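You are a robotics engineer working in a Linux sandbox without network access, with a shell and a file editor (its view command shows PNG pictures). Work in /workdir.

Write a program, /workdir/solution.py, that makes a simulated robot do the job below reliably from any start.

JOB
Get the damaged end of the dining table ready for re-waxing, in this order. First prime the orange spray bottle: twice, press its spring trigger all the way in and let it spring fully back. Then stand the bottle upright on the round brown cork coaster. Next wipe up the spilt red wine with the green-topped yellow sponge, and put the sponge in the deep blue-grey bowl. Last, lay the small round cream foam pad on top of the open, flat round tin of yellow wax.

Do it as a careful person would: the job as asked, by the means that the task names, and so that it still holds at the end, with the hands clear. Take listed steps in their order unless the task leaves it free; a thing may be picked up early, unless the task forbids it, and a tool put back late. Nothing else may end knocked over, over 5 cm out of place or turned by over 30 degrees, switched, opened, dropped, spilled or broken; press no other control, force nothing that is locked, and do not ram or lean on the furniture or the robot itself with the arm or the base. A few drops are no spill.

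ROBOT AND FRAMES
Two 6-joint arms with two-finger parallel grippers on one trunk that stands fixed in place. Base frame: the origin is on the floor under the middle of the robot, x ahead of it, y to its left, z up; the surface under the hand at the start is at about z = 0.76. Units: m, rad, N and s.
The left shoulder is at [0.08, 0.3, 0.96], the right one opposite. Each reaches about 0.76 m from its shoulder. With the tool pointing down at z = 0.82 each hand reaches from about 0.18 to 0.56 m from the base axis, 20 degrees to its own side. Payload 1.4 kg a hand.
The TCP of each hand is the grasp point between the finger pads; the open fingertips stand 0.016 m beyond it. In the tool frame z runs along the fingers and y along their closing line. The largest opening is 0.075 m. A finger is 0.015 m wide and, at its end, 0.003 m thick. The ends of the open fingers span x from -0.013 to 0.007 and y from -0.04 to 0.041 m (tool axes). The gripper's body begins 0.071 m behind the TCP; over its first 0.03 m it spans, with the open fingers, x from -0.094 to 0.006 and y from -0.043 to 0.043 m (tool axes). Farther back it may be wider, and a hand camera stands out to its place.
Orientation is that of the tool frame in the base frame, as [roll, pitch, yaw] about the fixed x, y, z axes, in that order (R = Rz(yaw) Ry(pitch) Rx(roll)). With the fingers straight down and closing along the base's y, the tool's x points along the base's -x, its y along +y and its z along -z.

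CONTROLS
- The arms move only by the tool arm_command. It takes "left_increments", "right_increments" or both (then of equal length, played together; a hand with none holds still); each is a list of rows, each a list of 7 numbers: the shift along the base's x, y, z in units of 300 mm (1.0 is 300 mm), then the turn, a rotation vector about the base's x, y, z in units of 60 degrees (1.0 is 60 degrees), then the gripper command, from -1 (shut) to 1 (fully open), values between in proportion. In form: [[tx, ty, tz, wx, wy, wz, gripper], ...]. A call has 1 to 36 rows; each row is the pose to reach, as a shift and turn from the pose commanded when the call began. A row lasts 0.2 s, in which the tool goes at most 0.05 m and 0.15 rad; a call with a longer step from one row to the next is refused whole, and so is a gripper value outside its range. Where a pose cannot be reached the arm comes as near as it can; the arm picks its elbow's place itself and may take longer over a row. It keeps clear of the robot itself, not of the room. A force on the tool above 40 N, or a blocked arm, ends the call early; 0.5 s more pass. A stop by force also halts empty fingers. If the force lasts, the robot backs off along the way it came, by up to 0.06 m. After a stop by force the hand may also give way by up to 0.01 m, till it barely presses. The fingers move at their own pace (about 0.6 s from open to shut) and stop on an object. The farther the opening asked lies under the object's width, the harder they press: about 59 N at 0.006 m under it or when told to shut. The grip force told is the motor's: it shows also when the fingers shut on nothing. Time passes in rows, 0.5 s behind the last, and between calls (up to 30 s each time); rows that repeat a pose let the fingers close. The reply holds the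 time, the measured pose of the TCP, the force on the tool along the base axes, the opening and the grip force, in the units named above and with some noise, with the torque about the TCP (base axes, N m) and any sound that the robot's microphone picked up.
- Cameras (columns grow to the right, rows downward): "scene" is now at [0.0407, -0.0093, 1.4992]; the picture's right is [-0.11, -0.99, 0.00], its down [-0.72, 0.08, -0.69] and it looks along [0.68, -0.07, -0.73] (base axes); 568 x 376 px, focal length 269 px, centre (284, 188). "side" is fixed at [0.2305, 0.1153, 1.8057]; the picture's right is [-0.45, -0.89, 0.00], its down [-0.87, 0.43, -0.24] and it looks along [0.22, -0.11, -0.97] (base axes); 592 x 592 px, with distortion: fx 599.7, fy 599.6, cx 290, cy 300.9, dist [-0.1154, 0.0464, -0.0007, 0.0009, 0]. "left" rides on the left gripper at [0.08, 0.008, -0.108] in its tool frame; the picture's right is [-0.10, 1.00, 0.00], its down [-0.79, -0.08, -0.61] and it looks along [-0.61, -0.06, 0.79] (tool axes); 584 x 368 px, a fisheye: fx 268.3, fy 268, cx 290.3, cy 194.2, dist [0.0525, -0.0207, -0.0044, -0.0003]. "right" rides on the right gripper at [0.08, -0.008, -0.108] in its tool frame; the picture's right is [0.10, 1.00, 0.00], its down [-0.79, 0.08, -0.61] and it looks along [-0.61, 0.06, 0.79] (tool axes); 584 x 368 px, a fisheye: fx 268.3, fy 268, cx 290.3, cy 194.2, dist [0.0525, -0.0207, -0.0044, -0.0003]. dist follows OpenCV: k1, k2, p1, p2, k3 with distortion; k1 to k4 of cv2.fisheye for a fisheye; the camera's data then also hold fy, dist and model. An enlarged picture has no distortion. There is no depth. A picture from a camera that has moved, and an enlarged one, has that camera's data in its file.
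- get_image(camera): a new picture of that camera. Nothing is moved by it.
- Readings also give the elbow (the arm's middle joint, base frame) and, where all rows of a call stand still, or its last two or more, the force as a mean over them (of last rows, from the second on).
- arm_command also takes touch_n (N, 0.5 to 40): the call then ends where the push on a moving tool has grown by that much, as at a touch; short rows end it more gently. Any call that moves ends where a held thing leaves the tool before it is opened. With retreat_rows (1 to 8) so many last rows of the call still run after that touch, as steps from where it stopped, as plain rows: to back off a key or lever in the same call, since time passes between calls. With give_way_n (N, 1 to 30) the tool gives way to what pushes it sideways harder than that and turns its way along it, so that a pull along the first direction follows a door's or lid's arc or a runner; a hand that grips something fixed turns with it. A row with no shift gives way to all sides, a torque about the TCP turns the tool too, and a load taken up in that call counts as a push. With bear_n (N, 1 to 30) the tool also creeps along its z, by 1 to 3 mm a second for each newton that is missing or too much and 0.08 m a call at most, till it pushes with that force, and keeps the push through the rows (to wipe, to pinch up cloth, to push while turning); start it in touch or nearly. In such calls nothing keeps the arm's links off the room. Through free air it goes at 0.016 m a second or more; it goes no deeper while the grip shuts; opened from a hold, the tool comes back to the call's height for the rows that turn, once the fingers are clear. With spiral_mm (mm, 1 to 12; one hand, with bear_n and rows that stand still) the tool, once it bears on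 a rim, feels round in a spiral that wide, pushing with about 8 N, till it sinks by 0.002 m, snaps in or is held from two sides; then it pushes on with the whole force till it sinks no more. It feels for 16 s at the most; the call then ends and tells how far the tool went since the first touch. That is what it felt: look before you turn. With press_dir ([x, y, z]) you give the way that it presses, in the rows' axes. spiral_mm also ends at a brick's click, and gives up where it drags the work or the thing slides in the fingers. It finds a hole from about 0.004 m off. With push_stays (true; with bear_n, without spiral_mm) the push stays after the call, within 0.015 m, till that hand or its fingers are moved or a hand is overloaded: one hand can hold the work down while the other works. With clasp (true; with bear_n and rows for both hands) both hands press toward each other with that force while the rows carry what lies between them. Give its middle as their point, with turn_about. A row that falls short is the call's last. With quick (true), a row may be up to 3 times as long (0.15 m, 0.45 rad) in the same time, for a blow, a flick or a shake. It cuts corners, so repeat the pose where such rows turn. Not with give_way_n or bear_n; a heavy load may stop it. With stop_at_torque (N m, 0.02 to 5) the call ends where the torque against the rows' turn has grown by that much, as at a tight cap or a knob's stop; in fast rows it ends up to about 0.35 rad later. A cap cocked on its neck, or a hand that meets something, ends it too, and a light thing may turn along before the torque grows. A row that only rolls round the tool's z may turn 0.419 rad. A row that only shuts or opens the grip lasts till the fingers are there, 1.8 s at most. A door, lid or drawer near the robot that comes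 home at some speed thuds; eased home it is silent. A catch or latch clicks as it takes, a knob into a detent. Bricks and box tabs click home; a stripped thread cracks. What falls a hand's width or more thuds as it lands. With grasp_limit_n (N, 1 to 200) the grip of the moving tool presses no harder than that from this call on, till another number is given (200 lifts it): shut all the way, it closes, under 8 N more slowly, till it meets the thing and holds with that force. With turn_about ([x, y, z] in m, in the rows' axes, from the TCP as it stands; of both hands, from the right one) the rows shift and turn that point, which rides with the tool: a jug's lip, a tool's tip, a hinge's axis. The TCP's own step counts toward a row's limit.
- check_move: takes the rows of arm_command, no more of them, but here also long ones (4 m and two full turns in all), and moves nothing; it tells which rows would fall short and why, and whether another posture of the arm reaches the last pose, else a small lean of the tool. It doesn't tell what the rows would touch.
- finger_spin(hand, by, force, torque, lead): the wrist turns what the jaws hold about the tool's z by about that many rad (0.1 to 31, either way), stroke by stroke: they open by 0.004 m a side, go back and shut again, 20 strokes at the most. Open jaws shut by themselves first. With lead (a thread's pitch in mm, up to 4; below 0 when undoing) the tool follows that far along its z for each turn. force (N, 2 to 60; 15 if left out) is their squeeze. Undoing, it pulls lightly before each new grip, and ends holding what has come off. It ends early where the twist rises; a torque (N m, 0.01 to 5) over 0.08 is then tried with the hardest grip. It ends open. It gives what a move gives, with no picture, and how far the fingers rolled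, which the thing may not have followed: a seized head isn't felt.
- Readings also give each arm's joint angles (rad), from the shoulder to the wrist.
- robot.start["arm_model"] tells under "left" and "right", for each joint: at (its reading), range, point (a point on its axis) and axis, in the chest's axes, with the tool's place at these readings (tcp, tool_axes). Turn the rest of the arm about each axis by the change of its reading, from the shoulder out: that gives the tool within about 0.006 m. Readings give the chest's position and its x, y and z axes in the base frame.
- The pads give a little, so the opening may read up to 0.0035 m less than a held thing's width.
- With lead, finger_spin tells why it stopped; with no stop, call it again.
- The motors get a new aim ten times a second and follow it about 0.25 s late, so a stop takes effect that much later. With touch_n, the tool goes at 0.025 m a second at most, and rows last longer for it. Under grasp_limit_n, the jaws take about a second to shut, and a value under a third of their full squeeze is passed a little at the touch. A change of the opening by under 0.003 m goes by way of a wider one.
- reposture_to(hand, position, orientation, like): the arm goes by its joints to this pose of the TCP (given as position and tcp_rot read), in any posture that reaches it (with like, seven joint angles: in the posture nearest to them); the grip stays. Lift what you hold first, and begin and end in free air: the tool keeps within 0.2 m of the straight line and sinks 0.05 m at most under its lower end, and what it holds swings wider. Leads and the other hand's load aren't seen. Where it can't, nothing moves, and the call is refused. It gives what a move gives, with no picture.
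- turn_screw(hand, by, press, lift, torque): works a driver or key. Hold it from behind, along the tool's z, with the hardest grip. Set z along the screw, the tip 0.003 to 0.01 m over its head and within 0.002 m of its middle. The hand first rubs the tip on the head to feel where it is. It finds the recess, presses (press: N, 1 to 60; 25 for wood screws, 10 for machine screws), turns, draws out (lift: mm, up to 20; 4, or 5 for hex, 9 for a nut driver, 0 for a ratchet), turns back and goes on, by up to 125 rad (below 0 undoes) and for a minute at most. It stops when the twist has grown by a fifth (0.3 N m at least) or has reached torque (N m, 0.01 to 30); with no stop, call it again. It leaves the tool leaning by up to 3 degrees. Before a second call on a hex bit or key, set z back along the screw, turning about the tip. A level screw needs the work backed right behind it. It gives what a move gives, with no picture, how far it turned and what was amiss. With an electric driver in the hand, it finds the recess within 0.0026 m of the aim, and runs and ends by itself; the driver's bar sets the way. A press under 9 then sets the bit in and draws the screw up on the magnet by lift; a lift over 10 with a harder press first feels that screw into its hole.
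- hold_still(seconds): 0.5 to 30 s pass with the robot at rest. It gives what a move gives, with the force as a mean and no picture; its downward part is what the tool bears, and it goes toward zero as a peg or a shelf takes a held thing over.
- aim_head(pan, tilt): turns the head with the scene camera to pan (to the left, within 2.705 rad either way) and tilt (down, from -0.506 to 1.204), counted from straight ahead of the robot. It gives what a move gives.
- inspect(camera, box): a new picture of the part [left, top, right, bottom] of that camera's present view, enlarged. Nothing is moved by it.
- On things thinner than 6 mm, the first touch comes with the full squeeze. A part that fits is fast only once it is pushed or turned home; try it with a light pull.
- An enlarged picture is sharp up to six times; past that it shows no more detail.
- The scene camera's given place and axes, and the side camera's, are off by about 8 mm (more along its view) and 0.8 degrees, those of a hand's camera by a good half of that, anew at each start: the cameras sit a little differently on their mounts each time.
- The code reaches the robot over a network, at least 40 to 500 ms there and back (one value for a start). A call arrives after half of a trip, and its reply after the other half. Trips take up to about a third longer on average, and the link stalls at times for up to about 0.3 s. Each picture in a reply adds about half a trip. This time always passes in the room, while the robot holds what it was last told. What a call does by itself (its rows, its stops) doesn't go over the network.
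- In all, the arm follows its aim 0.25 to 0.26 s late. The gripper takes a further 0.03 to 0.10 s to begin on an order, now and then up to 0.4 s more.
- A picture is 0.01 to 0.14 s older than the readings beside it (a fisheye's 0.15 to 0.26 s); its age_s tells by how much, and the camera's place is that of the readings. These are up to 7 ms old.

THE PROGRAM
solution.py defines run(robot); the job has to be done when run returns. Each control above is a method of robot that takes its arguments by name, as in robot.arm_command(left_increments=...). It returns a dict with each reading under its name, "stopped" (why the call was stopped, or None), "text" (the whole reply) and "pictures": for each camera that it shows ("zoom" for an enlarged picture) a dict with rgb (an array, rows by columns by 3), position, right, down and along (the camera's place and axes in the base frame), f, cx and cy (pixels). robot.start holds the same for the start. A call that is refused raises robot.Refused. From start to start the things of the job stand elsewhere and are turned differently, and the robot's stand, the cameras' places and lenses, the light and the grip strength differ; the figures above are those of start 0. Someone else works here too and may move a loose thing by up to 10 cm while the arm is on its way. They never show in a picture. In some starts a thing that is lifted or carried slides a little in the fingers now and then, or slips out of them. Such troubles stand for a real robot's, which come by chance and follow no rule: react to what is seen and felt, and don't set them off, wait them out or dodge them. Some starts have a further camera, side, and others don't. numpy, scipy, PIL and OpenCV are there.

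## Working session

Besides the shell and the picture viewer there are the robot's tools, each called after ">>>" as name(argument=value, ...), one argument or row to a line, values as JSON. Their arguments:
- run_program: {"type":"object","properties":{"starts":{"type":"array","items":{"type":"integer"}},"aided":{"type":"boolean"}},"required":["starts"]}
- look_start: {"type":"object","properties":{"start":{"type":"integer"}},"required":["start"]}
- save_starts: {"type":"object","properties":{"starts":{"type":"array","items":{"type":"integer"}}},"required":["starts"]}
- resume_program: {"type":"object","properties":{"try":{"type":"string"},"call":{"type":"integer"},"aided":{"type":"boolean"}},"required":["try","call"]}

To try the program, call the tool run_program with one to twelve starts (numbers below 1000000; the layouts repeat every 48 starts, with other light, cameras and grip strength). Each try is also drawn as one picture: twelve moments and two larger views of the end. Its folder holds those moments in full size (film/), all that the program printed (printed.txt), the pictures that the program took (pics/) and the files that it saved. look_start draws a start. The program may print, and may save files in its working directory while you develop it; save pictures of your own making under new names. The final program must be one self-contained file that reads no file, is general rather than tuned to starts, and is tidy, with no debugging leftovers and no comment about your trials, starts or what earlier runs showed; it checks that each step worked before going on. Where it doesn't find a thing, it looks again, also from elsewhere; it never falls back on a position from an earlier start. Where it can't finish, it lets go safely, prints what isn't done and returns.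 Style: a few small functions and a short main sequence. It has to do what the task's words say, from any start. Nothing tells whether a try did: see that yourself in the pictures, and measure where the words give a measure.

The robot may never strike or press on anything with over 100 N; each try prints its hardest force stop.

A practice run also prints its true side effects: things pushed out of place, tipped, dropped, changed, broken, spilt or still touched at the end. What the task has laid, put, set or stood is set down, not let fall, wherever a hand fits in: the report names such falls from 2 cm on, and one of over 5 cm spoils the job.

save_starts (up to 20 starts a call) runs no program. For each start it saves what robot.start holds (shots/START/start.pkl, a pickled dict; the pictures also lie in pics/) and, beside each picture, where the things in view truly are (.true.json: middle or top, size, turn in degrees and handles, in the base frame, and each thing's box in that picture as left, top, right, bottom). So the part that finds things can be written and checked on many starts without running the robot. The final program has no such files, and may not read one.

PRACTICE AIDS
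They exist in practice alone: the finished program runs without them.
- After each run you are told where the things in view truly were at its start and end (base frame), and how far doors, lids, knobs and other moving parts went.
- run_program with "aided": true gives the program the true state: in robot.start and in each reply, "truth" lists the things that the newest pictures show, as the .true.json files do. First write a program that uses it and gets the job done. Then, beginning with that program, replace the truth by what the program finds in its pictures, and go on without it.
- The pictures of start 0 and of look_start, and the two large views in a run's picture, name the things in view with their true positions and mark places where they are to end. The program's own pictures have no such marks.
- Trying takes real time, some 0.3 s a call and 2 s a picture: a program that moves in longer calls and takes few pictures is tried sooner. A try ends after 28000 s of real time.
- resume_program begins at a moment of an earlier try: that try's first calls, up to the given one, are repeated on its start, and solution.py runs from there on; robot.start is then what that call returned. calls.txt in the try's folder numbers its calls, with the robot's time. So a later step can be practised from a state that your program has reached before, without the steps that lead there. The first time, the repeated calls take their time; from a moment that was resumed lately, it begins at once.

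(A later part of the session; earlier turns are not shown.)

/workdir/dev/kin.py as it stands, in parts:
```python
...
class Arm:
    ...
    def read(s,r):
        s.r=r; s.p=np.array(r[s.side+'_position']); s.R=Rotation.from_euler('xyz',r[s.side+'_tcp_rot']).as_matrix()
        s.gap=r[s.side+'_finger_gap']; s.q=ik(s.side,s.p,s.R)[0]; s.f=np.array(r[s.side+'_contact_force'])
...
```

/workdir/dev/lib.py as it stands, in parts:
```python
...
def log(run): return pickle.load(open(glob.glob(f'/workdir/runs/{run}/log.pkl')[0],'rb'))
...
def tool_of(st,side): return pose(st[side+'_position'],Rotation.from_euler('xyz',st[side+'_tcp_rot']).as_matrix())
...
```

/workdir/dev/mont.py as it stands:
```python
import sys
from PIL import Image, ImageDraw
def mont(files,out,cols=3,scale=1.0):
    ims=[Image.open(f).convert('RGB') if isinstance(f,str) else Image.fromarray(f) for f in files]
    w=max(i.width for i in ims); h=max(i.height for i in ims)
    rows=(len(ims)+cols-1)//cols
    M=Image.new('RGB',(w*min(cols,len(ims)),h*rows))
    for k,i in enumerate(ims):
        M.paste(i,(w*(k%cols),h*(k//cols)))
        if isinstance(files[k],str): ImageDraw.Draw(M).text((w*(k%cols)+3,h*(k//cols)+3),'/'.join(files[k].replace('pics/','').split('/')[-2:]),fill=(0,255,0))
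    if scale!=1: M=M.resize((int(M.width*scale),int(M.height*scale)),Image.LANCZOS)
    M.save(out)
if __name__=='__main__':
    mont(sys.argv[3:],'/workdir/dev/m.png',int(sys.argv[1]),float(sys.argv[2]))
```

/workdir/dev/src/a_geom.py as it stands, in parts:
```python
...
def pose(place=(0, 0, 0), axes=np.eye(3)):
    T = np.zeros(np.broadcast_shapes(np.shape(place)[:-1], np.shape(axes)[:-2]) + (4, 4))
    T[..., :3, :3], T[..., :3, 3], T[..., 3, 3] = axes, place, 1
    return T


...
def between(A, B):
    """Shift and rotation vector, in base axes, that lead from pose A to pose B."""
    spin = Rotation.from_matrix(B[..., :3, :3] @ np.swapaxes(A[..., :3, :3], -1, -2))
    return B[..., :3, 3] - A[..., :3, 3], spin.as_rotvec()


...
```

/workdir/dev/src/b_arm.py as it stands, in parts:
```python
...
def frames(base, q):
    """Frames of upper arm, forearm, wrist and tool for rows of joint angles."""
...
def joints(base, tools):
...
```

```bash
cd /workdir/dev; cat src/g_scene.py src/h_plan.py
```

```text
# ---------------------------------------------------------------- looking

OVERLOOK = [-0.35, 1.55, 1.45, 0, 0]
PLATE = CORNERS * (0.12, 0.42, 0) + (0.04, 0, 0.893)


class Scene:
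    """The robot, what it has seen of the table, and how far the job has got."""

    def __init__(self, robot):
        self.robot = robot
        self.arms = [Arm(robot, "left"), Arm(robot, "right")]
        self.middle = carry(turn("z", robot.start["head pan, tilt"][0]), [0.6, 0, TABLE])
        self.mount = np.eye(4)
        self.places, self.clutter = {}, np.zeros((0, 3))
        self.presses = 0

    def view(self, camera, box=None):
        """A new picture, with the robot's own body marked as unseen."""
        mount = next((arm.mount for arm in self.arms if arm.side == camera), self.mount)
        reply = self.robot.inspect(camera=camera, box=box) if box else self.robot.get_image(camera=camera)
        view = View(reply["pictures"]["zoom" if box else camera], mount)
        view.camera = camera
        if camera == "scene":
            view.hide(PLATE)
        for arm in self.arms:
            for body in hand_bodies(arm.gap):
                view.hide(carry(arm.tool, body), 3)
            if arm.side != camera:
                view.hide_balls(arm.balls(arm.q)[0] + [0, 0, 0, 0.006])
        return view

    def look_toward(self, point, aside=0.0, tilt=None):
        x, y, z = np.subtract(point, (-0.045, 0, 1.5))
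        tilt = tilt or min(np.arctan2(-z, np.hypot(x, y) - 0.08), 1.2)
        self.robot.aim_head(pan=float(np.clip(np.arctan2(y, x) + aside, -2.7, 2.7)), tilt=float(tilt))
        return self.view("scene")

    def close_up(self, wide, point, radius):
        pixels = np.clip(wide.pixels(point + radius * BALL), 0, wide.rgb.shape[1::-1])
        return self.view(wide.camera, [*pixels.min(0).tolist(), *pixels.max(0).tolist()])

    def hide_things(self, view, name):
        """Mark what the bottle or a held thing hides of the named one."""
        places = {"bottle": self.places.get("bottle")} | {arm.held: arm.tool @ inverse(arm.grip) for arm in self.arms if arm.held}
        for other, place in places.items():
            for _, points in SHAPES[other] if other != name and place is not None else ():
                view.hide(carry(place, points), 1 + int(view.focal[0] / 250))
        return view

    def keep(self, name, place):
        """Note where a thing is; its own relief no longer counts as clutter."""
        self.places[name] = place
        own = np.vstack([points for _, points in SHAPES[name]])
        off = self.clutter - place[:3, 3]
        self.clutter = self.clutter[(length(off[:, :2]) > length(own[:, :2]).max() + 0.025) | (off[:, 2] > own[:, 2].max() + 0.04)]
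        return place


def calibrate_hand(scene, arm):
    """Correct the hand camera's given pose by where it sees the fingers."""
    for swing in (0, 0.5, -0.5):
        arm.play(frames(arm.base, REST + [0, 0, 0, 0, swing, 0])[3][[0, 0, 0]])
        view = View(scene.robot.get_image(camera=arm.side)["pictures"][arm.side])
        guesses = pose(np.outer(np.linspace(-0.02, 0.02, 9), view.pose[:3, 2])) @ arm.tool
        seen, match, _ = fit(view, fingers(arm.gap), guesses, [0.008] * 3 + [0.012] * 3, 0.018)
        dbg("fingers", arm.side, (inverse(arm.tool) @ seen)[:3, 3], match)
        if match > 0.6:
            arm.mount = inverse(view.pose) @ arm.tool @ inverse(seen) @ view.pose
            return


def survey(scene):
    """Raise the arms out of sight, calibrate the cameras and map the table."""
    for arm in scene.arms:
        arm.line(shift(z=max(0, TABLE + 0.29 - arm.aim[2, 3])) @ arm.aim)
        arm.play(frames(arm.base, joint_path([arm.q, REST]))[3])
        arm.jaws(OPEN)
        calibrate_hand(scene, arm)
    wide = scene.look_toward(scene.middle)
    likely = [point for name in SHAPES for _, point in spot(wide, name, scene.middle, 0.7)[:1]]
    scene.middle = np.r_[np.median(likely + [scene.middle], 0)[:2], TABLE]
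    views = [scene.look_toward(scene.middle, aside, tilt)
             for aside, tilt in ((0.8, 0.85), (0.45, 0.6), (0.3, 1.2), (-0.3, 1.2), (-0.45, 0.6), (-0.8, 0.85))]
    scene.mount = calibrate_head(views, scene.middle)
    for view in views:
        view.pose = view.given @ scene.mount
    scene.clutter = measure_relief(views, 1.15 * scene.middle)
    keep("relief", scene.clutter)
    keep("mounts", [scene.mount] + [arm.mount for arm in scene.arms])
    wide = scene.look_toward(scene.middle)
    for name in SHAPES:
        search(scene, wide, name, scene.middle, 0.7)


def search(scene, wide, name, middle, half):
    """Enlarge the likely places of a wide picture; returns the thing's pose where its outline matches, else None."""
    best, found = 0.5, None
    turns = turn("z", {"bottle": np.arange(18) * np.pi / 9, "sponge": np.arange(12) * np.pi / 12}.get(name, [0]))
    for score, point in spot(scene.hide_things(wide, name), name, middle, half):
        view = scene.hide_things(scene.close_up(wide, point, 0.16 if name == "bottle" else BLOBS[name][2] + 0.06), name)
        loose = 1 if wide.camera == "scene" else 8
        spread = [0.03, 0.03, 0.002 * loose, 0.005 * loose, 0.005 * loose, 0.4 if len(turns) > 1 else 0.001]
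        place, match, seen = fit(view, SHAPES[name], shift(*point[:2], TABLE) @ turns, spread, 0.04)
        dbg("search", name, point, score, place[:3, 3], match, seen)
        if match > best and seen > 0.2:
            best, found = match, place
        if best > 0.65:
            break
    return found if found is None else scene.keep(name, found)


def find(scene, name):
    """Where the thing is now. If it is not seen at once, look again: with the head turned, then from each hand."""
    last = scene.places.get(name)
    middle = scene.middle if last is None else last[:3, 3]
    for aside, half in ((0, 0.7 if last is None else 0.25), (0.5, 0.7), (-0.5, 0.7)):
        if search(scene, scene.look_toward(middle, aside), name, middle, half) is not None:
            return scene.places[name]
    for arm in scene.arms:
        if not arm.held:
            travel(scene, arm, np.r_[np.arctan2(*(middle - arm.base)[1::-1]), OVERLOOK])
            place = search(scene, scene.view(arm.side), name, middle, 0.5)
            travel(scene, arm, REST)
            if place is not None:
                return place
    raise Trouble(f"the {name} was not found")


def track(scene, arm, name, place, point):
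    """The thing's pose as the hand's camera sees it, set upright about one of its points."""
    arm.play([arm.aim])
    view = scene.view(arm.side)
    spread = [0.015, 0.015, 0.006, 0.04, 0.04, 0.15 if name in ("bottle", "sponge") else 0.001]
    seen, match, share = fit(view, SHAPES[name], [place], spread, 0.025)
    dbg("track", name, between(place, seen), carry(seen, point) - carry(place, point), match, share)
    keep("track", (name, arm.side, place, seen, view.open))
    if match < 0.4:
        raise Trouble(f"the {name} is not where it was")
    return pose(carry(seen, point)) @ turn("z", np.arctan2(seen[1, 0], seen[0, 0])) @ pose(-point)


# ---------------------------------------------------------------- planning

def obstacles(scene, arm, ignore=()):
    """A search tree of columns under all that stands on the table, with the robot's plate, pole and other arm."""
    tops = [scene.clutter]
    for name in set(scene.places) - {*ignore, arm.held}:
        for _, points in SHAPES[name]:
            inner = points if name == "bowl" else (points[::2, None] + points[1::2]).reshape(-1, 3) / 2
            tops.append(carry(scene.places[name], np.vstack([points, inner])))
    thin = lambda points: np.unique(np.round(points / 0.006), axis=0) * 0.006
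    columns = (thin(np.vstack(tops)) - np.outer(np.arange(0, 0.3, 0.012), [0, 0, 1])[:, None]).reshape(-1, 3)
    plate = np.mgrid[-0.08:0.161:0.015, -0.42:0.421:0.015, 0.893:0.9].reshape(3, -1).T
    other = next(each for each in scene.arms if each is not arm)
    balls = np.vstack([other.balls(other.q)[0], [*other.base, 0.05], [(-0.045, 0, z, 0.04) for z in np.arange(0.9, 1.5, 0.05)]])
    body = (balls[:, None, :3] + balls[:, None, 3:] * BALL).reshape(-1, 3)
    return cKDTree(np.vstack([thin(columns[columns[:, 2] > TABLE]), plate, body]))


def clearance(tree, arm, q):
    """The least distance from the arm and its load to the obstacles, and from the arm to the table, per posture."""
    balls = arm.balls(q)
    above = (balls[:, 12:, 2] - balls[:, 12:, 3]).min(1) - TABLE
    if arm.held:
        balls = np.concatenate([balls, place_balls(frames(arm.base, q)[3] @ inverse(arm.grip), LOAD_BALLS[arm.held])], 1)
    apart = np.minimum(tree.query(balls[..., :3], distance_upper_bound=0.12)[0], 0.12) - balls[..., 3]
    return np.minimum(apart.min(1), 1.5 * above)


def awkwardness(tree, arm, tools):
    """A cost for each tool pose, which grows near obstacles and joint limits and is infinite past them."""
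    q = joints(arm.base, tools)
    room, cost = joint_room(q), np.full(len(q), np.inf)
    if (room > 0).any():
        apart = clearance(tree, arm, q[room > 0])
        cost[room > 0] = np.where(apart > -0.01, 5 * np.maximum(1 - apart / 0.04, 0) ** 3, np.inf)
    return (cost + np.maximum(1 - room / 0.25, 0) ** 2).reshape(np.shape(tools)[:-2])


def joint_path(corners):
    legs = [np.linspace(a, b, int(length((b - a) * [1.5, 1.5, 1.2, 1, 1, 1]) / 0.09) + 2)[1:] for a, b in zip(corners, corners[1:])]
    return np.concatenate(legs)


def travel(scene, arm, goal):
    """Move the empty hand to the joint angles, arching as high over the table as it must."""
    tree = obstacles(scene, arm)
    start = within_limits(joints(arm.base, arm.aim)[0])
    over = lambda q: [q, *within_limits(joints(arm.base, shift(z=np.array([0.08, 0.18, 0.3])) @ frames(arm.base, q)[3])),
                      within_limits(q - [0, 0.6, 0, 0, 0, 0])]
    paths = [joint_path([start, a, b, goal]) for a in over(start) for b in over(goal)]
    costs = [len(path) + 60 * (np.maximum(1 - clearance(tree, arm, path) / 0.06, 0) ** 3).sum() for path in paths]
    dbg("travel", np.argmin(costs), clearance(tree, arm, paths[np.argmin(costs)]).min())
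    arm.play(frames(arm.base, paths[np.argmin(costs)])[3])


def lean(heading, tilt, side=0):
    """Tool axes that point along a heading, tilted up from straight down and leant to the side (degrees)."""
    return turn("z", np.radians(heading)) @ turn("x", np.radians(side)) @ turn("y", np.radians(180 - tilt))


def options(rows):
    """Columns of rows: (tool pose in the thing's frame, that pose once the jaws have squared the thing, cost)."""
    return tuple(map(np.array, zip(*rows)))


def pinch(heading, tilt, camera_up):
    """The fingers reach past collar and trigger from the side, with their upper edge just under the spray head."""
    axes = lean(0, tilt) @ turn("z", np.pi * camera_up)
    corner, slope = (0.0065, 90 - tilt) if camera_up else (-0.005, 130 - tilt)
    height = 0.178 - 0.0265 * np.tan(np.radians(slope))
    tool = shift(x=0.0165) @ turn("z", np.radians(heading)) @ shift(0.014, 0, height) @ axes @ shift(-corner, 0, -0.016)
    return tool, tool, max(0, slope - 35) ** 2 / 150


TIP = shift(z=-0.016)
PINCHES = options(pinch(heading, tilt, up) for heading in (90, -90)
                  for up, tilts in ((False, (80, 85, 90, 95)), (True, (45, 52, 60, 70, 80))) for tilt in tilts)
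GRIPS = {
    "bottle": options((tool, tool, abs(tilt - 40) / 100) for heading in (0, 180) for tilt in range(-10, 91, 10)
                      for tool in [shift(z=0.207) @ lean(heading, tilt)]),
    "sponge": options((shift(z=0.009 + abs(side) / 3000) @ lean(heading, tilt, side) @ TIP, shift(z=0.009) @ lean(heading, tilt) @ TIP,
                       (side / 14) ** 2 + (tilt / 60) ** 2)
                      for heading in (0, 180) for tilt in range(-20, 50, 10) for side in range(-24, 25, 8)),
    "pad": options((tool, tool, (tilt / 60) ** 2 + (short / 0.008) ** 2) for heading in range(0, 360, 10)
                   for tilt, short in ((10, 0), (25, 0), (37, 0), (45, 0), (50, 0), (50, 0.007), (52, 0.014))
                   for tool in [turn("z", np.radians(heading)) @ shift(tilt / 1e4 - short, 0, 0.006) @ lean(0, tilt) @ TIP]),
}
STAND_OFF = shift(z=-0.05)


def resting(place, headings=24, slack=False):
    """Poses in which a thing may come to rest at a place, and their costs. With slack it may lie a little short and aslant."""
    spins = turn("z", np.arange(headings) * 2 * np.pi / headings)
    rows = [(pose(place) @ spin, 0) for spin in spins]
    for y in (0.3, -0.3) if slack else ():
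        outward = turn("z", np.arctan2(place[1] - y, place[0] - 0.06))
        rows += [(pose(place) @ outward @ shift(-short, 0, 0.003) @ turn("y", -0.12) @ spin, 0.5 + (short / 0.008) ** 2)
                 for short in (0, 0.007, 0.014) for spin in spins]
    return options(rows)


def grip_costs(scene, arm, name, places, grips, goals):
    """Cost of each grip (columns) on the thing at each place (rows), with that of bringing it to each of the goals."""
    tree = obstacles(scene, arm, [name, "coaster"] + ["tin"] * (name == "pad"))
    tools, squared, cost = grips
    for poses, extra in goals:
        cost = cost + (awkwardness(tree, arm, poses[:, None] @ squared) + extra[:, None]).min(0)
    tools, tree = places[:, None] @ tools, obstacles(scene, arm, [name])
    return cost + awkwardness(tree, arm, tools) + 0.5 * awkwardness(tree, arm, tools @ STAND_OFF)


def free_places(scene, name):
    """Poses on the bare table among the things of the job."""
    known = np.array([place[:3, 3] for place in scene.places.values()])
    points = np.vstack([np.linspace(a, b, 7) for a, b in itertools.combinations(known, 2)])
    points = np.vstack([scene.places[name][:3, 3], points[np.unique(np.round(points[:, :2] / 0.05), axis=0, return_index=True)[1]]])
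    points[:, 2] = TABLE
    room = obstacles(scene, scene.arms[0], [name]).query(points)[0]
    room = np.minimum(room, cKDTree(scene.spill).query(points)[0])
    return np.concatenate([resting(point, 1 if name == "pad" else 12)[0] for point in points[room >= min(0.075, room.max())]])
```

```bash
cd /workdir/dev; cat src/i_handle.py src/j_steps.py; cat build.sh spy.py tr.sh ed.py lib.py plan_test.py pic.py trk.py
```

```text
# ---------------------------------------------------------------- handling

def reach_for(scene, name, grips, goals=(), may_move=True):
    """Bring an open hand round a thing. Where no hand could do the work from there, the thing is first set down elsewhere."""
    costs = lambda places, *work: np.array([grip_costs(scene, arm, name, places, *work) for arm in scene.arms])
    place = find(scene, name)
    direct = costs(place[None], grips, goals)[:, 0]
    dbg("direct", direct.min(1))
    if may_move and direct.min() > DETOUR:
        places = free_places(scene, name)
        moving = (costs(place[None], GRIPS[name], ()) + costs(places, (GRIPS[name][1], None, 0), ())).min((0, 2))
        move, spin = between(place, places)
        total = moving + costs(places, grips, goals).min((0, 2)) + 2 * length(move) + 0.2 * length(spin) * (name != "pad")
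        dbg("relay", total.min(), places[total.argmin()][:3, 3])
        if total.min() + DETOUR < direct.min():
            goal = resting(places[total.argmin(), :3, 3]) if name == "pad" else options([(places[total.argmin()], 0)])
            arm = pick_up(scene, name, [goal], may_move=False)
            set_down(scene, arm, bring(scene, arm, goal))
            return reach_for(scene, name, grips, goals, may_move=False)
    if direct.min() == np.inf:
        raise Trouble(f"no hand reaches the {name} and where it must go")
    which, k = np.unravel_index(direct.argmin(), direct.shape)
    arm, grip = scene.arms[which], grips[0][k]
    dbg("grip", name, arm.side, k, joints(arm.base, place @ grip))
    travel(scene, arm, joints(arm.base, place @ grip @ STAND_OFF)[0])
    arm.settle(place @ grip @ STAND_OFF, 0.006)
    place = track(scene, arm, name, place, grip[:3, 3])
    arm.settle(place @ grip @ shift(z=-0.035))
    place = track(scene, arm, name, place, grip[:3, 3])
    arm.settle(place @ grip, 0.002, 0.008)
    scene.places[name], arm.grip = place, grips[1][k]
    return arm


DETOUR = 2.5
SQUEEZED = {"bottle": 0.0, "sponge": 0.04, "pad": 0.04}


def check_hold(arm):
    if not (0.018 < arm.gap < 0.031 if arm.held == "bottle" else arm.squeeze > 0.7):
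        raise Trouble(f"the {arm.held} is not held well")


def pick_up(scene, name, goals, may_move=True):
    arm = reach_for(scene, name, GRIPS[name], goals, may_move)
    arm.jaws(SQUEEZED[name])
    arm.held = name
    check_hold(arm)
    peek(scene, arm)
    arm.settle(shift(z=0.016) @ scene.places[name] @ arm.grip, 0.005, 0.01)
    check_hold(arm)
    return arm


def bring(scene, arm, goal, hover=0.014):
    """Carry the held thing, level and as low as is safe, to just over one of the goal's poses; returns the tool's pose for that one."""
    tree = obstacles(scene, arm, ["coaster"])
    tools = goal[0] @ arm.grip
    ends = awkwardness(obstacles(scene, arm, ["coaster"] + ["tin"] * (arm.held == "pad")), arm, tools)
    ends += goal[1] + 0.3 * length(between(arm.tool, tools)[1])
    routes = []
    for k, rise in itertools.product(np.argsort(ends)[:5], (0, 0.02, 0.04, 0.07, 0.11, 0.16, 0.26)):
        z = max(arm.tool[2, 3], tools[k, 2, 3] + hover) + rise
        corners = [arm.tool, shift(z=z - arm.tool[2, 3]) @ arm.tool, shift(z=z - tools[k, 2, 3]) @ tools[k], shift(z=hover) @ tools[k]]
        path = straight(corners, 0.012 if arm.held == "bottle" else 0.02)
        q = joints(arm.base, path)
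        tight = np.maximum(1 - clearance(tree, arm, within_limits(q)) / 0.025, 0)
        routes.append((ends[k] + 20 * rise + (tight ** 3).sum() - 10 * np.minimum(joint_room(q), 0).sum(), path, tools[k]))
    cost, path, tool = min(routes, key=lambda route: route[0])
    dbg("bring", cost, path[:, 2, 3].max(), joints(arm.base, tool))
    if cost == np.inf:
        raise Trouble(f"the {arm.held} cannot be brought to its place with this grip")
    arm.follow(path)
    check_hold(arm)
    return tool


def set_down(scene, arm, tool):
    """Lower the held thing until the arm no longer bears it, let go and withdraw."""
    arm.settle(shift(z=0.008) @ tool, 0.003, 0.01)
    check_hold(arm)
    peek(scene, arm)
    arm.line(shift(z=-0.002) @ tool, 0.006)
    peek(scene, arm)
    scene.places[arm.held], arm.held = tool @ inverse(arm.grip), None
    withdraw(scene, arm)


def withdraw(scene, arm):
    arm.jaws(OPEN)
    arm.line(arm.aim @ shift(z=-0.05), 0.012)
    travel(scene, arm, REST)


# ---------------------------------------------------------------- the job

def prime_bottle(scene):
    arm = reach_for(scene, "bottle", PINCHES)
    while scene.presses < 2:
        arm.heard = ""
        arm.jaws(0, 17)
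        peek(scene, arm)
        pressed = 0.04 < arm.gap < 0.056
        dbg("press", arm.gap, "click" in arm.heard)
        arm.jaws(OPEN)
        scene.presses += pressed
        scene.places["bottle"] = track(scene, arm, "bottle", scene.places["bottle"], arm.grip[:3, 3])
        arm.settle(scene.places["bottle"] @ arm.grip, 0.002, 0.008)
        if not pressed:
            raise Trouble("the trigger did not go all the way in")
    withdraw(scene, arm)


def put_on(scene, name, target, height):
    goal = lambda: resting(np.r_[scene.places[target][:2, 3], TABLE + height], slack=name == "pad")
    find(scene, target)
    arm = pick_up(scene, name, [goal()])
    set_down(scene, arm, bring(scene, arm, goal()))


def find_spill(scene):
    wide = scene.hide_things(scene.look_toward(scene.middle), "spill")
    point = spot(wide, "spill", scene.middle, 0.5)[0][1]
    scene.close_up(wide, point, 0.12)
    scene.spill = point[None]


def wipe(scene):
    find_spill(scene)
    centre = scene.spill.mean(0)
    bowl = resting(np.r_[find(scene, "bowl")[:2, 3], TABLE + 0.018])
    arm = pick_up(scene, "sponge", [resting(centre), bowl])
    for way in ([(0, 0)], [(0, 0.04)], [(0, -0.04), (0, 0.04)], [(0.03, 0), (-0.03, 0)] * 2):
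        tool = bring(scene, arm, resting(centre))
        arm.settle(shift(z=0.008) @ tool, 0.003, 0.01)
        arm.play(straight([arm.aim] + [shift(x, y, -0.004) @ tool for x, y in [(0, 0)] + way], 0.01))
        peek(scene, arm)
        arm.line(shift(z=0.05) @ arm.aim)
        arm.line(shift(-0.06, np.sign(arm.base[1]) * 0.08, 0.08) @ tool)
        scene.close_up(scene.look_toward(centre), centre, 0.12)
    set_down(scene, arm, bring(scene, arm, bowl, 0.09))


def run(robot):
    scene = Scene(robot)
    survey(scene)
    find_spill(scene)
    for step in (prime_bottle, lambda s: put_on(s, "bottle", "coaster", 0.006), wipe, lambda s: put_on(s, "pad", "tin", 0.021)):
        try:
            step(scene)
        except Trouble as trouble:
            print(trouble)
            for arm in scene.arms:
                if length(arm.q - REST) > 0.5:
                    arm.held = None
                    withdraw(scene, arm)
    scene.close_up(scene.look_toward(scene.middle), scene.middle, 0.3)
#!/bin/bash
# build.sh [extra file]: development build with the call trace
cd /workdir/dev; cat src/*.py $1 spy.py > ../solution.py; python3 -m py_compile ../solution.py

import pickle as _pickle, sys as _sys, traceback as _tb, time as _time
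_LOG=[]; _F=open('trace.txt','w')
np.set_printoptions(precision=3,suppress=True,linewidth=200)
def dbg(*a):
    a=[round(float(x),3) if isinstance(x,(float,np.floating)) else x for x in a]
    print('   #',*a,file=_F,flush=True)
def keep(tag,x):
    _LOG.append((tag,x))
def peek(scene,arm):
    scene.robot.get_image(camera=arm.side)
_SHORT={'small spray bottle':'bot','small spray bottle trigger':'trig','sponge':'spo','slop bowl':'bowl','round foam wax pad':'pad','furniture wax tin':'tin','coaster':'coa'}
_SEEN={}
def _truth(r):
    for t in r.get('truth',[]):
        n=_SHORT.get(t['name'])
        if not n: continue
        x=[t['now']] if 'now' in t else [t.get('centre',t.get('top')),t.get('yaw'),t.get('tilt'),t.get('top_z')]
        x=[a for a in x if a is not None]; k=(n,'top' in t)
        if _SEEN.get(k,x)!=x: print('      T',n,*x,file=_F)
        _SEEN[k]=x
class _Spy:
    def __init__(s,robot):
        s._r=robot; s.start=robot.start; s.Refused=robot.Refused; s.n=0; s.last=robot.start
        _LOG.append(('start',robot.start))
    def __getattr__(s,name):
        f=getattr(s._r,name)
        def g(**kw):
            st=[fr.name for fr in _tb.extract_stack()[:-1] if 'solution' in fr.filename and fr.name not in('run','_run','<module>','<lambda>','<listcomp>','play')]
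            r=f(**kw); s.n+=1
            if 'time_s' in r: s.last=r
            r2=dict(r); r2['n']=s.n; r2['stack']=st; r2['kw']=kw; r2['state']={k:v for k,v in s.last.items() if k.startswith(('left_','right_'))}
            _LOG.append((name,r2))
            line='%d %s %s'%(s.n,r.get('time_s',''),'>'.join(st[-3:]))
            if name=='arm_command':
                for side in ('left','right'):
                    if side+'_increments' in kw:
                        rows=kw[side+'_increments']
                        line+=' %s n%d d%s p%s F%s gap %.4f/%.1f'%(side[0].upper(),len(rows),np.round(np.array(rows[-1][:3])*300,1),np.array(r[side+'_position']),np.array(r[side+'_contact_force']),r[side+'_finger_gap'],r[side+'_grasp_force'])
                line+=' '+' '.join('%s=%s'%x for x in kw.items() if 'increments' not in x[0])
            else: line+=' %s %s'%(name,' '.join('%s=%s'%(k,np.round(v,2) if not isinstance(v,str) else v) for k,v in kw.items()))
            if name not in('inspect','get_image'):
                extra=[l for l in r['text'].split('\n') if not l.startswith(('time_s','left_','right_','chest','head pan','left joints','right joints'))]
                if extra or r['stopped']: line+=' !! %s %s'%(r['stopped'] or '',extra or '')
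            print(line,file=_F,flush=True); _truth(r)
            return r
        return g
_run=run
def run(robot):
    try: _run(_Spy(robot))
    finally:
        dbg('cpu',_time.process_time())
        _pickle.dump(_LOG,open('log.pkl','wb'))
#!/bin/bash
# tr.sh run from to : compact trace
awk -v a=${2:-0} -v b=${3:-9999} '/^[0-9]/{n=$1} n>=a&&n<=b' /workdir/runs/$1/trace.txt | grep -v "inspect\|aim_head\|get_image" | sed 's/  */ /g; s/\[ /[/g; s/ \]/]/g; s/grasp_limit_n/lim/; s/array//g; s/\b0\././g' | cut -c1-${4:-170}
import glob
def sub(a,b,n=1):
    hits=[f for f in glob.glob('/workdir/dev/src/*.py') if a in open(f).read()]
    assert len(hits)==1,(len(hits),a)
    s=open(hits[0]).read(); assert n==0 or s.count(a)==n,(s.count(a),a)
    open(hits[0],'w').write(s.replace(a,b))
def func(name,new):
    """replace a top-level def or a method"""
    import re
    hits=[(f,m) for f in glob.glob('/workdir/dev/src/*.py') for m in re.finditer(r'^( *)def %s\('%name,open(f).read(),re.M)]
    assert len(hits)==1,(len(hits),name)
    f,m=hits[0]; s=open(f).read(); ind=len(m.group(1))
    e=re.search(r'\n+(?=^ {0,%d}\S)|\n*\Z'%ind,s[m.end():],re.M)
    open(f,'w').write(s[:m.start()]+new.strip('\n')+s[m.end()+e.start():] if new else s[:m.start()]+s[m.end()+e.end():])
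import glob, pickle, sys
for f in sorted(glob.glob('/workdir/dev/src/*.py')): exec(compile(open(f).read(),f,'exec'))
from mont import mont
np.set_printoptions(precision=3,suppress=True,linewidth=180)
def log(run): return pickle.load(open(glob.glob(f'/workdir/runs/{run}/log.pkl')[0],'rb'))
def truths(L):
    T={}
    for _,r in L:
        for t in (r.get('truth',[]) if isinstance(r,dict) else []):
            if 'top' in t and t['name']=='coaster': t['centre']=t['top']
            if 'centre' in t: T.setdefault(t['name'],t)
    return T
def draw(view,parts,T,im=None,col=(0,255,0),k=1):
    im=cv2.resize(view.rgb,None,fx=k,fy=k,interpolation=cv2.INTER_CUBIC) if im is None else im
    p,n,c=outline(view,parts,T); s=(view.pixels(carry(T,p))+0.5)*k-0.5
    for a in np.round(s).astype(int):
        if 0<=a[1]<im.shape[0] and 0<=a[0]<im.shape[1]: im[a[1],a[0]]=col
    return im
def tool_of(st,side): return pose(st[side+'_position'],Rotation.from_euler('xyz',st[side+'_tcp_rot']).as_matrix())
def show(A,B):
    m,s=between(A,B); return '%s mm %s deg'%(np.round(m*1000,1),np.round(np.degrees(s),1))
NAMES={'bottle':'small spray bottle','sponge':'sponge','bowl':'slop bowl','pad':'round foam wax pad','tin':'furniture wax tin','coaster':'coaster'}
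def true_pose(t):
    c=t['centre']
    if 'bottle' in t['name']: return shift(c[0],c[1],t['foot_top_z'][0])@turn('z',np.radians(t['yaw']+180))@shift(x=-0.0085)
    return shift(c[0],c[1],TABLE)
def pics(L,cam): return [r['pictures'][cam] for t,r in L if t!='start' and isinstance(r,dict) and cam in r.get('pictures',{})]
def dbg(*a): pass
def keep(*a): pass
exec(open('lib.py').read())
from common import load,truth
class R: pass
def make(s):
    r=R(); r.start=load(s); T=truth(s); sc=Scene(r)
    for a in sc.arms: a.q=REST; a.tool=a.aim=frames(a.base,REST)[3][0]
    cl=[]
    for N,t in T.items():
        if 'top' in t: t.setdefault('centre',t['top'])
        if N in NAMES.values():
            n=[k for k in NAMES if NAMES[k]==N][0]; P=true_pose(t)
            if n=='sponge':
                c=np.array(t['corners'])[:,:2]; e=max([c[1]-c[0],c[2]-c[1]],key=length); P=P@turn('z',np.arctan2(e[1],e[0]))
            sc.places[n]=P
        elif 'size' in t and 'foot_top_z' in t and t['foot_top_z'][1]>0.775:
            cl.append(carry(shift(*t['centre'][:2])@turn('z',np.radians(t['yaw'])),rings((t['foot_top_z'][1]*1e3,t['size'][0]*500,t['size'][1]*500))))
    sc.clutter=np.vstack(cl); return sc
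import sys,pickle,glob
sys.path.insert(0,'/workdir/dev')
from mont import mont
import cv2,numpy as np
# pic.py cols scale run:n,n,n run:n,n
ims=[]
for a in sys.argv[3:]:
    run,ns=a.split(':'); L=pickle.load(open(sorted(glob.glob(f'/workdir/runs/{run}/log.pkl'))[-1],'rb'))
    for n in ns.split(','):
        r=[r for t,r in L if isinstance(r,dict) and r.get('pictures') and r.get('n',0)>=int(n)]
        r=r[0] if r else [r for t,r in L if isinstance(r,dict) and r.get('pictures')][-1]
        im=list(r['pictures'].values())[0]['rgb'].copy(); cv2.putText(im,'%s:%d'%(run,r.get('n',0)),(3,14),0,0.5,(0,255,0)); ims.append(im)
mont(ims,'/workdir/dev/m.png',int(sys.argv[1]),float(sys.argv[2]))
exec(open('/workdir/dev/lib.py').read())
# trk.py cols run:n,n  -> overlays of tracked poses (green seen, red guess), hidden parts darkened
ims=[]
for a in sys.argv[2:]:
    run,ns=a.split(':'); L=log(run); M=[r for t,r in L if t=='mounts'][0]
    for n in ns.split(','):
        i=[i for i,(t,r) in enumerate(L) if t=='track' and L[i-1][1]['n']>=int(n)][0]
        name,side,place,seen,op=L[i][1]; v=View(L[i-1][1]['pictures'][side],M[1+(side=='right')])
        im=np.uint8(v.rgb*(0.7+0.3*op[...,None])+(1-op[...,None])*[0,0,50]); draw(v,SHAPES[name],place,im,(255,0,0)); draw(v,SHAPES[name],seen,im); ims.append(im)
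mont(ims,'/workdir/dev/m1.png',int(sys.argv[1]),1)
```

View /workdir/start0/pics/000_scene.png

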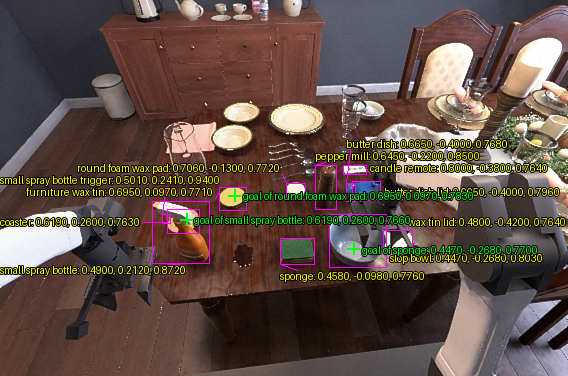

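```bash
cd /workdir; ls runs runs/010_start4; cd dev; ./tr.sh 010_start4 | grep -v search | head -120
```

```text
runs:
004_start0
005_start0
006_start2
006_start34
006_start40
006_start7
007_start0
007_start6
008_start1
008_start10
008_start14
008_start22
008_start28
008_start3
008_start32
008_start34
008_start40
008_start41
008_start45
008_start5
009_start46
010_start2
010_start4
010_start46

runs/010_start4:
calls.txt
film
film.png
log.pkl
pics
printed.txt
solution.py
trace.txt
1 2.6 survey>line L n9 d[54.8 -. 160.] p[.451 .299 1.047] F[4.6 1. 2.9] gap .0750/.1 
2 9.9 survey L n32 d[-141.7 -.7 356.3] p[.31 .298 1.403] F[. .2 2.7] gap .0750/.0 
3 11.2 survey>jaws L n2 d[-. . .] p[.31 .298 1.403] F[-.2 .6 .8] gap .0750/.0 lim=200
4 12.6 survey>calibrate_hand L n3 d[. . .] p[.31 .298 1.403] F[.1 .7 2.2] gap .0750/.0 
 # fingers left [-. . -.] .923
6 16.4 survey>line R n9 d[55.2 -.2 162.] p[.454 -.303 1.048] F[6.4 -.3 4.4] gap .0750/.0 
7 23.9 survey R n33 d[-142.3 2.9 356.3] p[.311 -.3 1.401] F[.8 2.4 4.3] gap .0750/.2 
8 25.1 survey>jaws R n2 d[-. . .] p[.311 -.3 1.401] F[-.1 .2 1.8] gap .0750/.1 lim=200
9 26.6 survey>calibrate_hand R n3 d[. . .] p[.311 -.3 1.401] F[. . 1.5] gap .0750/.1 
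 # fingers right [.009 -.003 .001] .949
 # direct [inf inf]
 # relay .432 [.364 .241 .76]
 # direct [.808 .123]
 # grip bottle right 6 [[.985 .915 .744 .673 -.363 -.325]]
 # travel 4 .023
43 77.3 pick_up>reach_for>travel R n36 d[31.1 478.1 -253.] p[.341 .175 1.157] F[2.4 2.7 4.5] gap .0750/.1 
44 79.2 pick_up>reach_for>travel R n5 d[18.3 25.6 -150.6] p[.359 .203 1.003] F[3.8 5. 2.8] gap .0750/.0 
45 80.3 pick_up>reach_for>track R n1 d[. . .] p[.36 .203 1.003] F[-2.5 -.7 .4] gap .0750/.2 
 # track bottle (([.007, .015, .009]), ([.018, -.037, .019])) [-.001 .012 .009] .855 .667
47 82.2 reach_for>settle>line R n2 d[1.2 23.8 -4.3] p[.362 .227 1.] F[-7.7 -9.8 -3.7] gap .0750/.1 
48 83.2 pick_up>reach_for>track R n1 d[. . .] p[.362 .227 1.] F[-5.1 -7.1 -2.6] gap .0750/.1 
 # track bottle (([.005, .003, -.]), ([.012, -.034, .004])) [-.002 . -.] .88 .639
50 85.7 reach_for>settle>line R n5 d[.1 26.6 -23.8] p[.363 .253 .977] F[-5.8 -8.7 -2.3] gap .0750/.1 
51 87.4 reach_for>pick_up>jaws R n2 d[. . .] p[.365 .255 .978] F[3.5 4.1 2.8] gap .0238/58.9 lim=200
 T bot [.368, .251, .873] -95.0 1
52 88.6 reach_for>pick_up>jaws R n2 d[. . .] p[.365 .255 .978] F[4.3 4.5 3.9] gap .0238/59.1 lim=200
54 90.4 pick_up>settle>line R n2 d[-5.3 -4. 12.6] p[.361 .25 .978] F[-6.2 -9.1 -3.7] gap .0238/59.5 
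 T bot [.363, .244, .873] -95.0 3
55 91.7 pick_up>settle>line R n2 d[-3.1 -2.6 8.1] p[.36 .248 .979] F[-1.7 -3.6 -3.9] gap .0238/59.2 
 T bot [.361, .241, .873] -95.0 3
56 92.9 pick_up>settle>line R n2 d[-2.5 -2.3 6.5] p[.357 .245 .98] F[-2.3 -5.2 -3.5] gap .0238/59.2 
 T bot [.357, .236, .874] -95.0 4
57 94.2 pick_up>settle>line R n2 d[3.3 6. 8.8] p[.356 .243 .98] F[-4.2 -8.4 -5.2] gap .0238/59.2 
 T bot [.355, .233, .874] -96.0 5
58 95.5 pick_up>settle>line R n2 d[3.7 6.6 7.4] p[.356 .246 .98] F[-2.7 -6.4 -6.7] gap .0238/59.3 
 T bot [.356, .237, .874] -96.0 4
59 96.6 pick_up>settle>line R n1 d[3.3 4.7 7.3] p[.358 .25 .983] F[5.6 7.2 -1.8] gap .0238/58.9 
 T bot [.357, .243, .876] -96.0 3
 # bring .312 .983 [[1.153 .982 .612 .781 .468 .438]]
60 100.8 reach_for>bring>follow R n16 d[4.8 -6.8 -4.5] p[.36 .244 .983] F[2.6 5.8 -2.6] gap .0238/58.7 
 T bot [.365, .24, .875] -149.0 2
61 101.9 set_down>settle>line R n1 d[4. -3.3 -8.1] p[.362 .246 .981] F[1.9 4.2 -1.8] gap .0238/58.8 
 T bot [.371, .243, .873] -150.0 1
62 102.9 set_down>settle>line R n1 d[1.3 -4.1 -4.6] p[.363 .243 .981] F[3.4 10.5 1.1] gap .0238/59.2 
 T bot [.37, .242, .873] -150.0 1
63 104.0 set_down>settle>line R n1 d[.9 -1.8 -4.6] p[.363 .243 .979] F[-5.8 -13.3 -7.] gap .0238/58.9 
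 T bot [.37, .24, .873] -150.0 0
64 105.1 set_down>settle>line R n1 d[.4 -1.6 -2.9] p[.363 .242 .98] F[4. 14.9 2.6] gap .0238/58.8 
 T bot [.37, .24, .872] -150.0 0
65 106.2 set_down>settle>line R n1 d[.3 -1.1 -2.9] p[.363 .241 .979] F[-1.7 -.3 .4] gap .0238/58.9 
 T bot [.37, .24, .873] -150.0 0
66 107.2 set_down>settle>line R n1 d[.4 -.5 -2.6] p[.363 .241 .98] F[1.1 7.6 2.7] gap .0238/58.8 
 T bot [.37, .239, .873] -150.0 1
68 109.6 reach_for>set_down>line R n5 d[-9.4 -2.8 -26.8] p[.362 .241 .978] F[-2.1 -3.2 .5] gap .0238/59.3 
70 112.2 set_down>withdraw>jaws R n2 d[. . .] p[.361 .241 .976] F[-1.4 -3.2 -1.7] gap .0748/.0 lim=200
 T bot [.37, .24, .872] -150.0 0
71 114.0 set_down>withdraw>line R n5 d[-33.2 -19.2 32.1] p[.333 .223 .991] F[3.9 8.8 1.9] gap .0748/.0 
 # travel 20 .044
72 122.2 set_down>withdraw>travel R n36 d[32. -446.8 404.7] p[.362 -.224 1.402] F[.9 2.1 3.] gap .0748/.0 
73 124.9 set_down>withdraw>travel R n9 d[-51.7 -74.7 1.] p[.31 -.301 1.403] F[1. 1.6 2.] gap .0748/.0 
 # direct [.236 1.279]
 # grip bottle left 15 [[.372 .123 2.482 .277 1.027 -1.872]]
 # travel 2 .018
77 136.3 reach_for>reach_for>travel L n36 d[41.4 -17.9 -273.4] p[.351 .281 1.127] F[-.4 -1.8 -1.2] gap .0750/.2 
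78 139.8 reach_for>reach_for>travel L n13 d[.6 1.8 -179.] p[.353 .284 .951] F[-.7 .9 2.6] gap .0750/.1 
79 140.9 reach_for>reach_for>track L n1 d[-. . -.] p[.353 .285 .951] F[.6 .3 2.7] gap .0750/.1 
 # track bottle (([.003, -.008, -.004]), ([-.044, .03 , .039])) [.007 . -.005] .806 .948
81 142.8 reach_for>settle>line L n2 d[12.8 -12.7 -13.1] p[.366 .274 .938] F[.7 1.3 .6] gap .0750/.0 
82 143.8 reach_for>settle>line L n1 d[-.7 -1.7 .1] p[.365 .273 .937] F[1.7 2.1 .] gap .0750/.0 
83 144.9 reach_for>settle>line L n1 d[. -.5 1.1] p[.365 .272 .937] F[1.9 3.4 -.8] gap .0750/.0 
84 146.0 reach_for>reach_for>track L n1 d[. -. .] p[.365 .272 .937] F[2.1 3. -1.2] gap .0750/.1 
 # track bottle (([-.003, -.007, .]), ([-.041, .021, .004])) [. -. -.001] .83 .935
86 148.5 reach_for>settle>line L n5 d[16.8 -25.5 -17.1] p[.383 .245 .923] F[2.8 4.5 -.5] gap .0750/.1 
87 149.5 reach_for>settle>line L n1 d[-.4 .9 -2.8] p[.382 .245 .922] F[-1. -1.2 2.8] gap .0750/.1 
88 150.6 reach_for>settle>line L n1 d[-. .5 -1.6] p[.382 .245 .92] F[. .4 1.2] gap .0750/.1 
89 153.6 prime_bottle>jaws L n2 d[. . .] p[.38 .244 .917] F[.3 . -.3] gap .0540/10.7 lim=17 !! ['heard: click']
 T trig 16.1
 T bot [.372, .242, .872] -150.0 0
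90 154.9 prime_bottle>jaws L n2 d[. . -.] p[.38 .244 .917] F[-1.3 . .1] gap .0540/11.0 lim=17
 # press .054 True
92 156.9 prime_bottle>jaws L n2 d[. . .] p[.382 .245 .918] F[-.5 -.6 2.1] gap .0750/.1 lim=200
 T trig -.0
93 158.0 prime_bottle>track L n1 d[. . -.] p[.382 .245 .918] F[-.4 -.4 1.2] gap .0750/.0 
 # track bottle (([-.004, -.001, -.001]), ([-.024, .035, -.005])) [.001 .003 -.002] .824 .745
95 159.7 prime_bottle>settle>line L n1 d[1.7 3.9 -.7] p[.382 .248 .917] F[-4.7 -3.3 1.2] gap .0750/.0 
96 160.7 prime_bottle>settle>line L n1 d[1.5 1.4 .4] p[.383 .248 .917] F[-2.6 -3.2 .7] gap .0750/.1 
97 163.8 prime_bottle>jaws L n2 d[. -. .] p[.382 .249 .915] F[.1 .4 1.] gap .0520/10.5 lim=17 !! ['heard: click']
 T trig 17.6
 T bot [.375, .245, .872] -150.0 0
98 165.0 prime_bottle>jaws L n2 d[. . .] p[.382 .249 .915] F[-.5 .1 .2] gap .0520/10.7 lim=17
 T trig 17.5
 # press .052 True
100 167.0 prime_bottle>jaws L n2 d[. . -.] p[.384 .249 .916] F[.7 .4 .1] gap .0750/.1 lim=200
 T trig -.0
 T bot [.374, .244, .872] -150.0 0
101 168.1 prime_bottle>track L n1 d[. . .] p[.384 .249 .916] F[-.1 -.1 -.1] gap .0750/.1 
 # track bottle (([-.002, -.002, .001]), ([-.028, .033, .01])) [.003 .002 -.] .824 .768
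103 169.8 prime_bottle>settle>line L n1 d[2.8 2.6 1.4] p[.385 .251 .917] F[-1.3 -.8 .2] gap .0750/.0 
104 171.0 prime_bottle>withdraw>jaws L n2 d[. . .] p[.386 .251 .917] F[-.4 .3 -.2] gap .0750/.1 lim=200
105 172.9 prime_bottle>withdraw>line L n5 d[-23.7 36.2 25.] p[.362 .286 .939] F[.7 -.2 -2.2] gap .0750/.1 
 # travel 10 .02
106 181.2 prime_bottle>withdraw>travel L n36 d[28.1 -9.4 277.7] p[.391 .281 1.219] F[.5 .8 -.3] gap .0750/.0 
107 184.6 prime_bottle>withdraw>travel L n13 d[-80.9 20.4 182.] p[.31 .3 1.403] F[-.3 -1.7 1.9] gap .0750/.1 
 # direct [. .4]
 # grip bottle left 5 [[-.385 -.157 2.094 .736 -.539 -.792]]
 # travel 4 .025
114 198.1 pick_up>reach_for>travel L n32 d[27.6 -77.4 -397.2] p[.339 .223 1.009] F[-1.2 -1.4 2.2] gap .0750/.0 
115 199.2 pick_up>reach_for>track L n1 d[. . .] p[.339 .223 1.009] F[-.8 -.4 1.7] gap .0750/.1 
 # track bottle (([.001, -. , -.005]), ([-.025, .021, .015])) [.005 .005 -.006] .608 .711
117 201.0 reach_for>settle>line L n2 d[13.4 9.7 -20.5] p[.353 .232 .989] F[-1.2 -.7 1.] gap .0750/.1 
118 202.1 pick_up>reach_for>track L n1 d[. . .] p[.353 .232 .989] F[-.1 -.5 1.4] gap .0750/.1 
 # track bottle (([-.003, -.004, -.]), ([-.02 , .019, .003])) [.001 . -.] .646 .728
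120 204.6 reach_for>settle>line L n5 d[19.5 12.7 -27.1] p[.372 .245 .963] F[-.9 -1.6 1.9] gap .0750/.1 
121 206.2 put_on>pick_up>jaws L n2 d[. -. .] p[.372 .244 .959] F[.8 -1.1 .7] gap .0238/58.6 lim=200
122 207.4 put_on>pick_up>jaws L n2 d[. -. .] p[.372 .244 .959] F[.5 -1.3 3.] gap .0238/59.2 lim=200
124 209.2 pick_up>settle>line L n2 d[.1 .8 18.2] p[.361 .247 .961] F[-2. .2 -6.9] gap .0238/58.4 
 T bot [.357, .248, .873] -150.0 3
125 210.4 pick_up>settle>line L n2 d[9.1 -1.6 13.] p[.365 .245 .968] F[-1.6 .7 -9.5] gap .0238/58.6 
 T bot [.363, .245, .879] -150.0 2
126 211.5 pick_up>settle>line L n1 d[5.6 .1 7.9] p[.37 .244 .973] F[.5 . -7.9] gap .0238/58.9 
```

```bash
cd /workdir/dev; cat > soft.py <<'EOF'
exec(open('lib.py').read())
def jac(base,q):
    T0=frames(base,q)[3][0]; T=frames(base,q+1e-4*np.eye(6))[3]
    m,s=between(T0,T); return np.c_[m,s].T/1e-4
rows=[]
for run in sys.argv[1:]:
    L=log(run); st=L[0][1]; aim={s:tool_of(st,s) for s in('left','right')}
    for t,r in L:
        if t!='arm_command': continue
        for s in aim:
            if s+'_increments' in r['kw']:
                x=np.array(r['kw'][s+'_increments'][-1]); A=aim[s]
                aim[s]=pose(A[:3,3]+0.3*x[:3],Rotation.from_rotvec(x[3:6]*np.pi/3).as_matrix()@A[:3,:3])
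                if r['stopped']: aim[s]=tool_of(r,s)
                base=np.array([0.06,0.3 if s=='left' else -0.3,0.96])
                q=joints(base,tool_of(r,s))[0]; qa=joints(base,aim[s])[0]; J=jac(base,q)
                tau=J.T@np.r_[r[s+'_contact_force'],r[s+'_moment']]
                rows.append((run,r['n'],s,q,qa-q,tau,r[s+'_finger_gap'],J,tool_of(r,s),np.r_[r[s+'_contact_force'],r[s+'_moment']]))
D=np.array([r[4] for r in rows]); T=np.array([r[5] for r in rows])
for j in range(6):
    A=np.c_[D[:,j],np.ones(len(D))]; c=np.linalg.lstsq(A,T[:,j],rcond=None)[0]
    print(j,c,np.corrcoef(D[:,j],T[:,j])[0,1],D[:,j].std(),T[:,j].std())
for r in rows:
    if 0.02<r[6]<0.027: print(r[0],r[1],r[2][0],r[8][2,3].round(3),r[4],'Jz',r[7][2])
pickle.dump(rows,open('soft.pkl','wb'))
EOF
python3 soft.py 010_start4 010_start2 010_start46 | cut -c1-150 | awk 'NR<=6 || NR%2==0'
```

```text
0 [-26.822   0.007] -0.3002935629055297 0.00531312996812369 0.4745735083786153
1 [-28.89    0.069] -0.38268350990950056 0.013451107953907296 1.0154723960083902
2 [-71.147  -0.084] -0.6289002258711839 0.012375878896495789 1.4000649195328747
3 [4.082 0.117] 0.07256895808869701 0.018280886333240057 1.0282052492515945
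4 [-10.297   0.013] -0.3647070586215172 0.009167208870249688 0.2588259126265642
5 [-3.919 -0.012] -0.19120749530065387 0.006567474290511603 0.134623601794653
010_start4 52 r 0.978 [ 0.004 -0.002  0.022  0.001 -0.     0.005] Jz [ 0.    -0.612 -0.382 -0.142 -0.032 -0.   ]
010_start4 55 r 0.979 [ 0.006 -0.019 -0.012  0.022 -0.002  0.014] Jz [ 0.    -0.603 -0.373 -0.136 -0.033  0.   ]
010_start4 57 r 0.98 [ 0.006 -0.026 -0.018 -0.032 -0.012  0.013] Jz [ 0.    -0.596 -0.369 -0.131 -0.033  0.001]
010_start4 59 r 0.983 [ 0.001 -0.037 -0.013 -0.074 -0.024  0.002] Jz [ 0.    -0.604 -0.378 -0.139 -0.033  0.   ]
010_start4 61 r 0.981 [-0.    -0.015 -0.033 -0.04   0.028  0.002] Jz [ 0.    -0.601 -0.381 -0.137  0.041  0.001]
010_start4 63 r 0.979 [-0.005 -0.012 -0.021 -0.033  0.021 -0.003] Jz [ 0.    -0.599 -0.376 -0.134  0.042  0.   ]
010_start4 65 r 0.979 [-0.007 -0.012 -0.003 -0.04   0.02  -0.003] Jz [-0.    -0.598 -0.381 -0.136  0.041  0.001]
010_start4 68 r 0.978 [-0.003  0.03  -0.017  0.011  0.    -0.   ] Jz [ 0.    -0.597 -0.382 -0.136  0.041  0.001]
010_start4 122 l 0.959 [ 0.001  0.002  0.002  0.002 -0.002  0.001] Jz [ 0.    -0.292 -0.326 -0.077 -0.052  0.   ]
010_start4 125 l 0.968 [ 0.002 -0.026 -0.027 -0.042 -0.026  0.008] Jz [-0.    -0.285 -0.32  -0.07  -0.051  0.001]
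010_start4 127 l 0.99 [ 0.001 -0.017 -0.037 -0.044 -0.019  0.009] Jz [-0.    -0.456 -0.348 -0.096 -0.042  0.   ]
010_start4 129 l 0.984 [ 0.001 -0.02  -0.013 -0.06  -0.017  0.008] Jz [ 0.    -0.459 -0.348 -0.095 -0.041 -0.   ]
010_start4 132 l 0.966 [ 0.001 -0.003 -0.003 -0.027 -0.01  -0.002] Jz [ 0.    -0.451 -0.339 -0.087 -0.04   0.001]
010_start2 61 r 0.969 [-0.     0.012 -0.01   0.009 -0.001  0.004] Jz [ 0.    -0.604 -0.433 -0.183 -0.014 -0.   ]
010_start2 64 r 0.971 [ 0.001 -0.009 -0.025 -0.018 -0.003  0.004] Jz [ 0.    -0.598 -0.423 -0.172 -0.016  0.001]
010_start2 66 r 0.971 [-0.001 -0.039 -0.004 -0.068 -0.003  0.001] Jz [ 0.    -0.601 -0.429 -0.178 -0.016  0.   ]
010_start2 68 r 0.972 [-0.    -0.046 -0.02  -0.081 -0.005 -0.001] Jz [ 0.    -0.602 -0.43  -0.179 -0.016  0.   ]
010_start2 70 r 0.979 [-0.001 -0.02  -0.035 -0.067 -0.035 -0.001] Jz [ 0.    -0.603 -0.393 -0.142 -0.057 -0.   ]
010_start2 73 r 0.967 [-0.001  0.008 -0.002 -0.011  0.001 -0.006] Jz [ 0.    -0.601 -0.391 -0.14  -0.057  0.   ]
```

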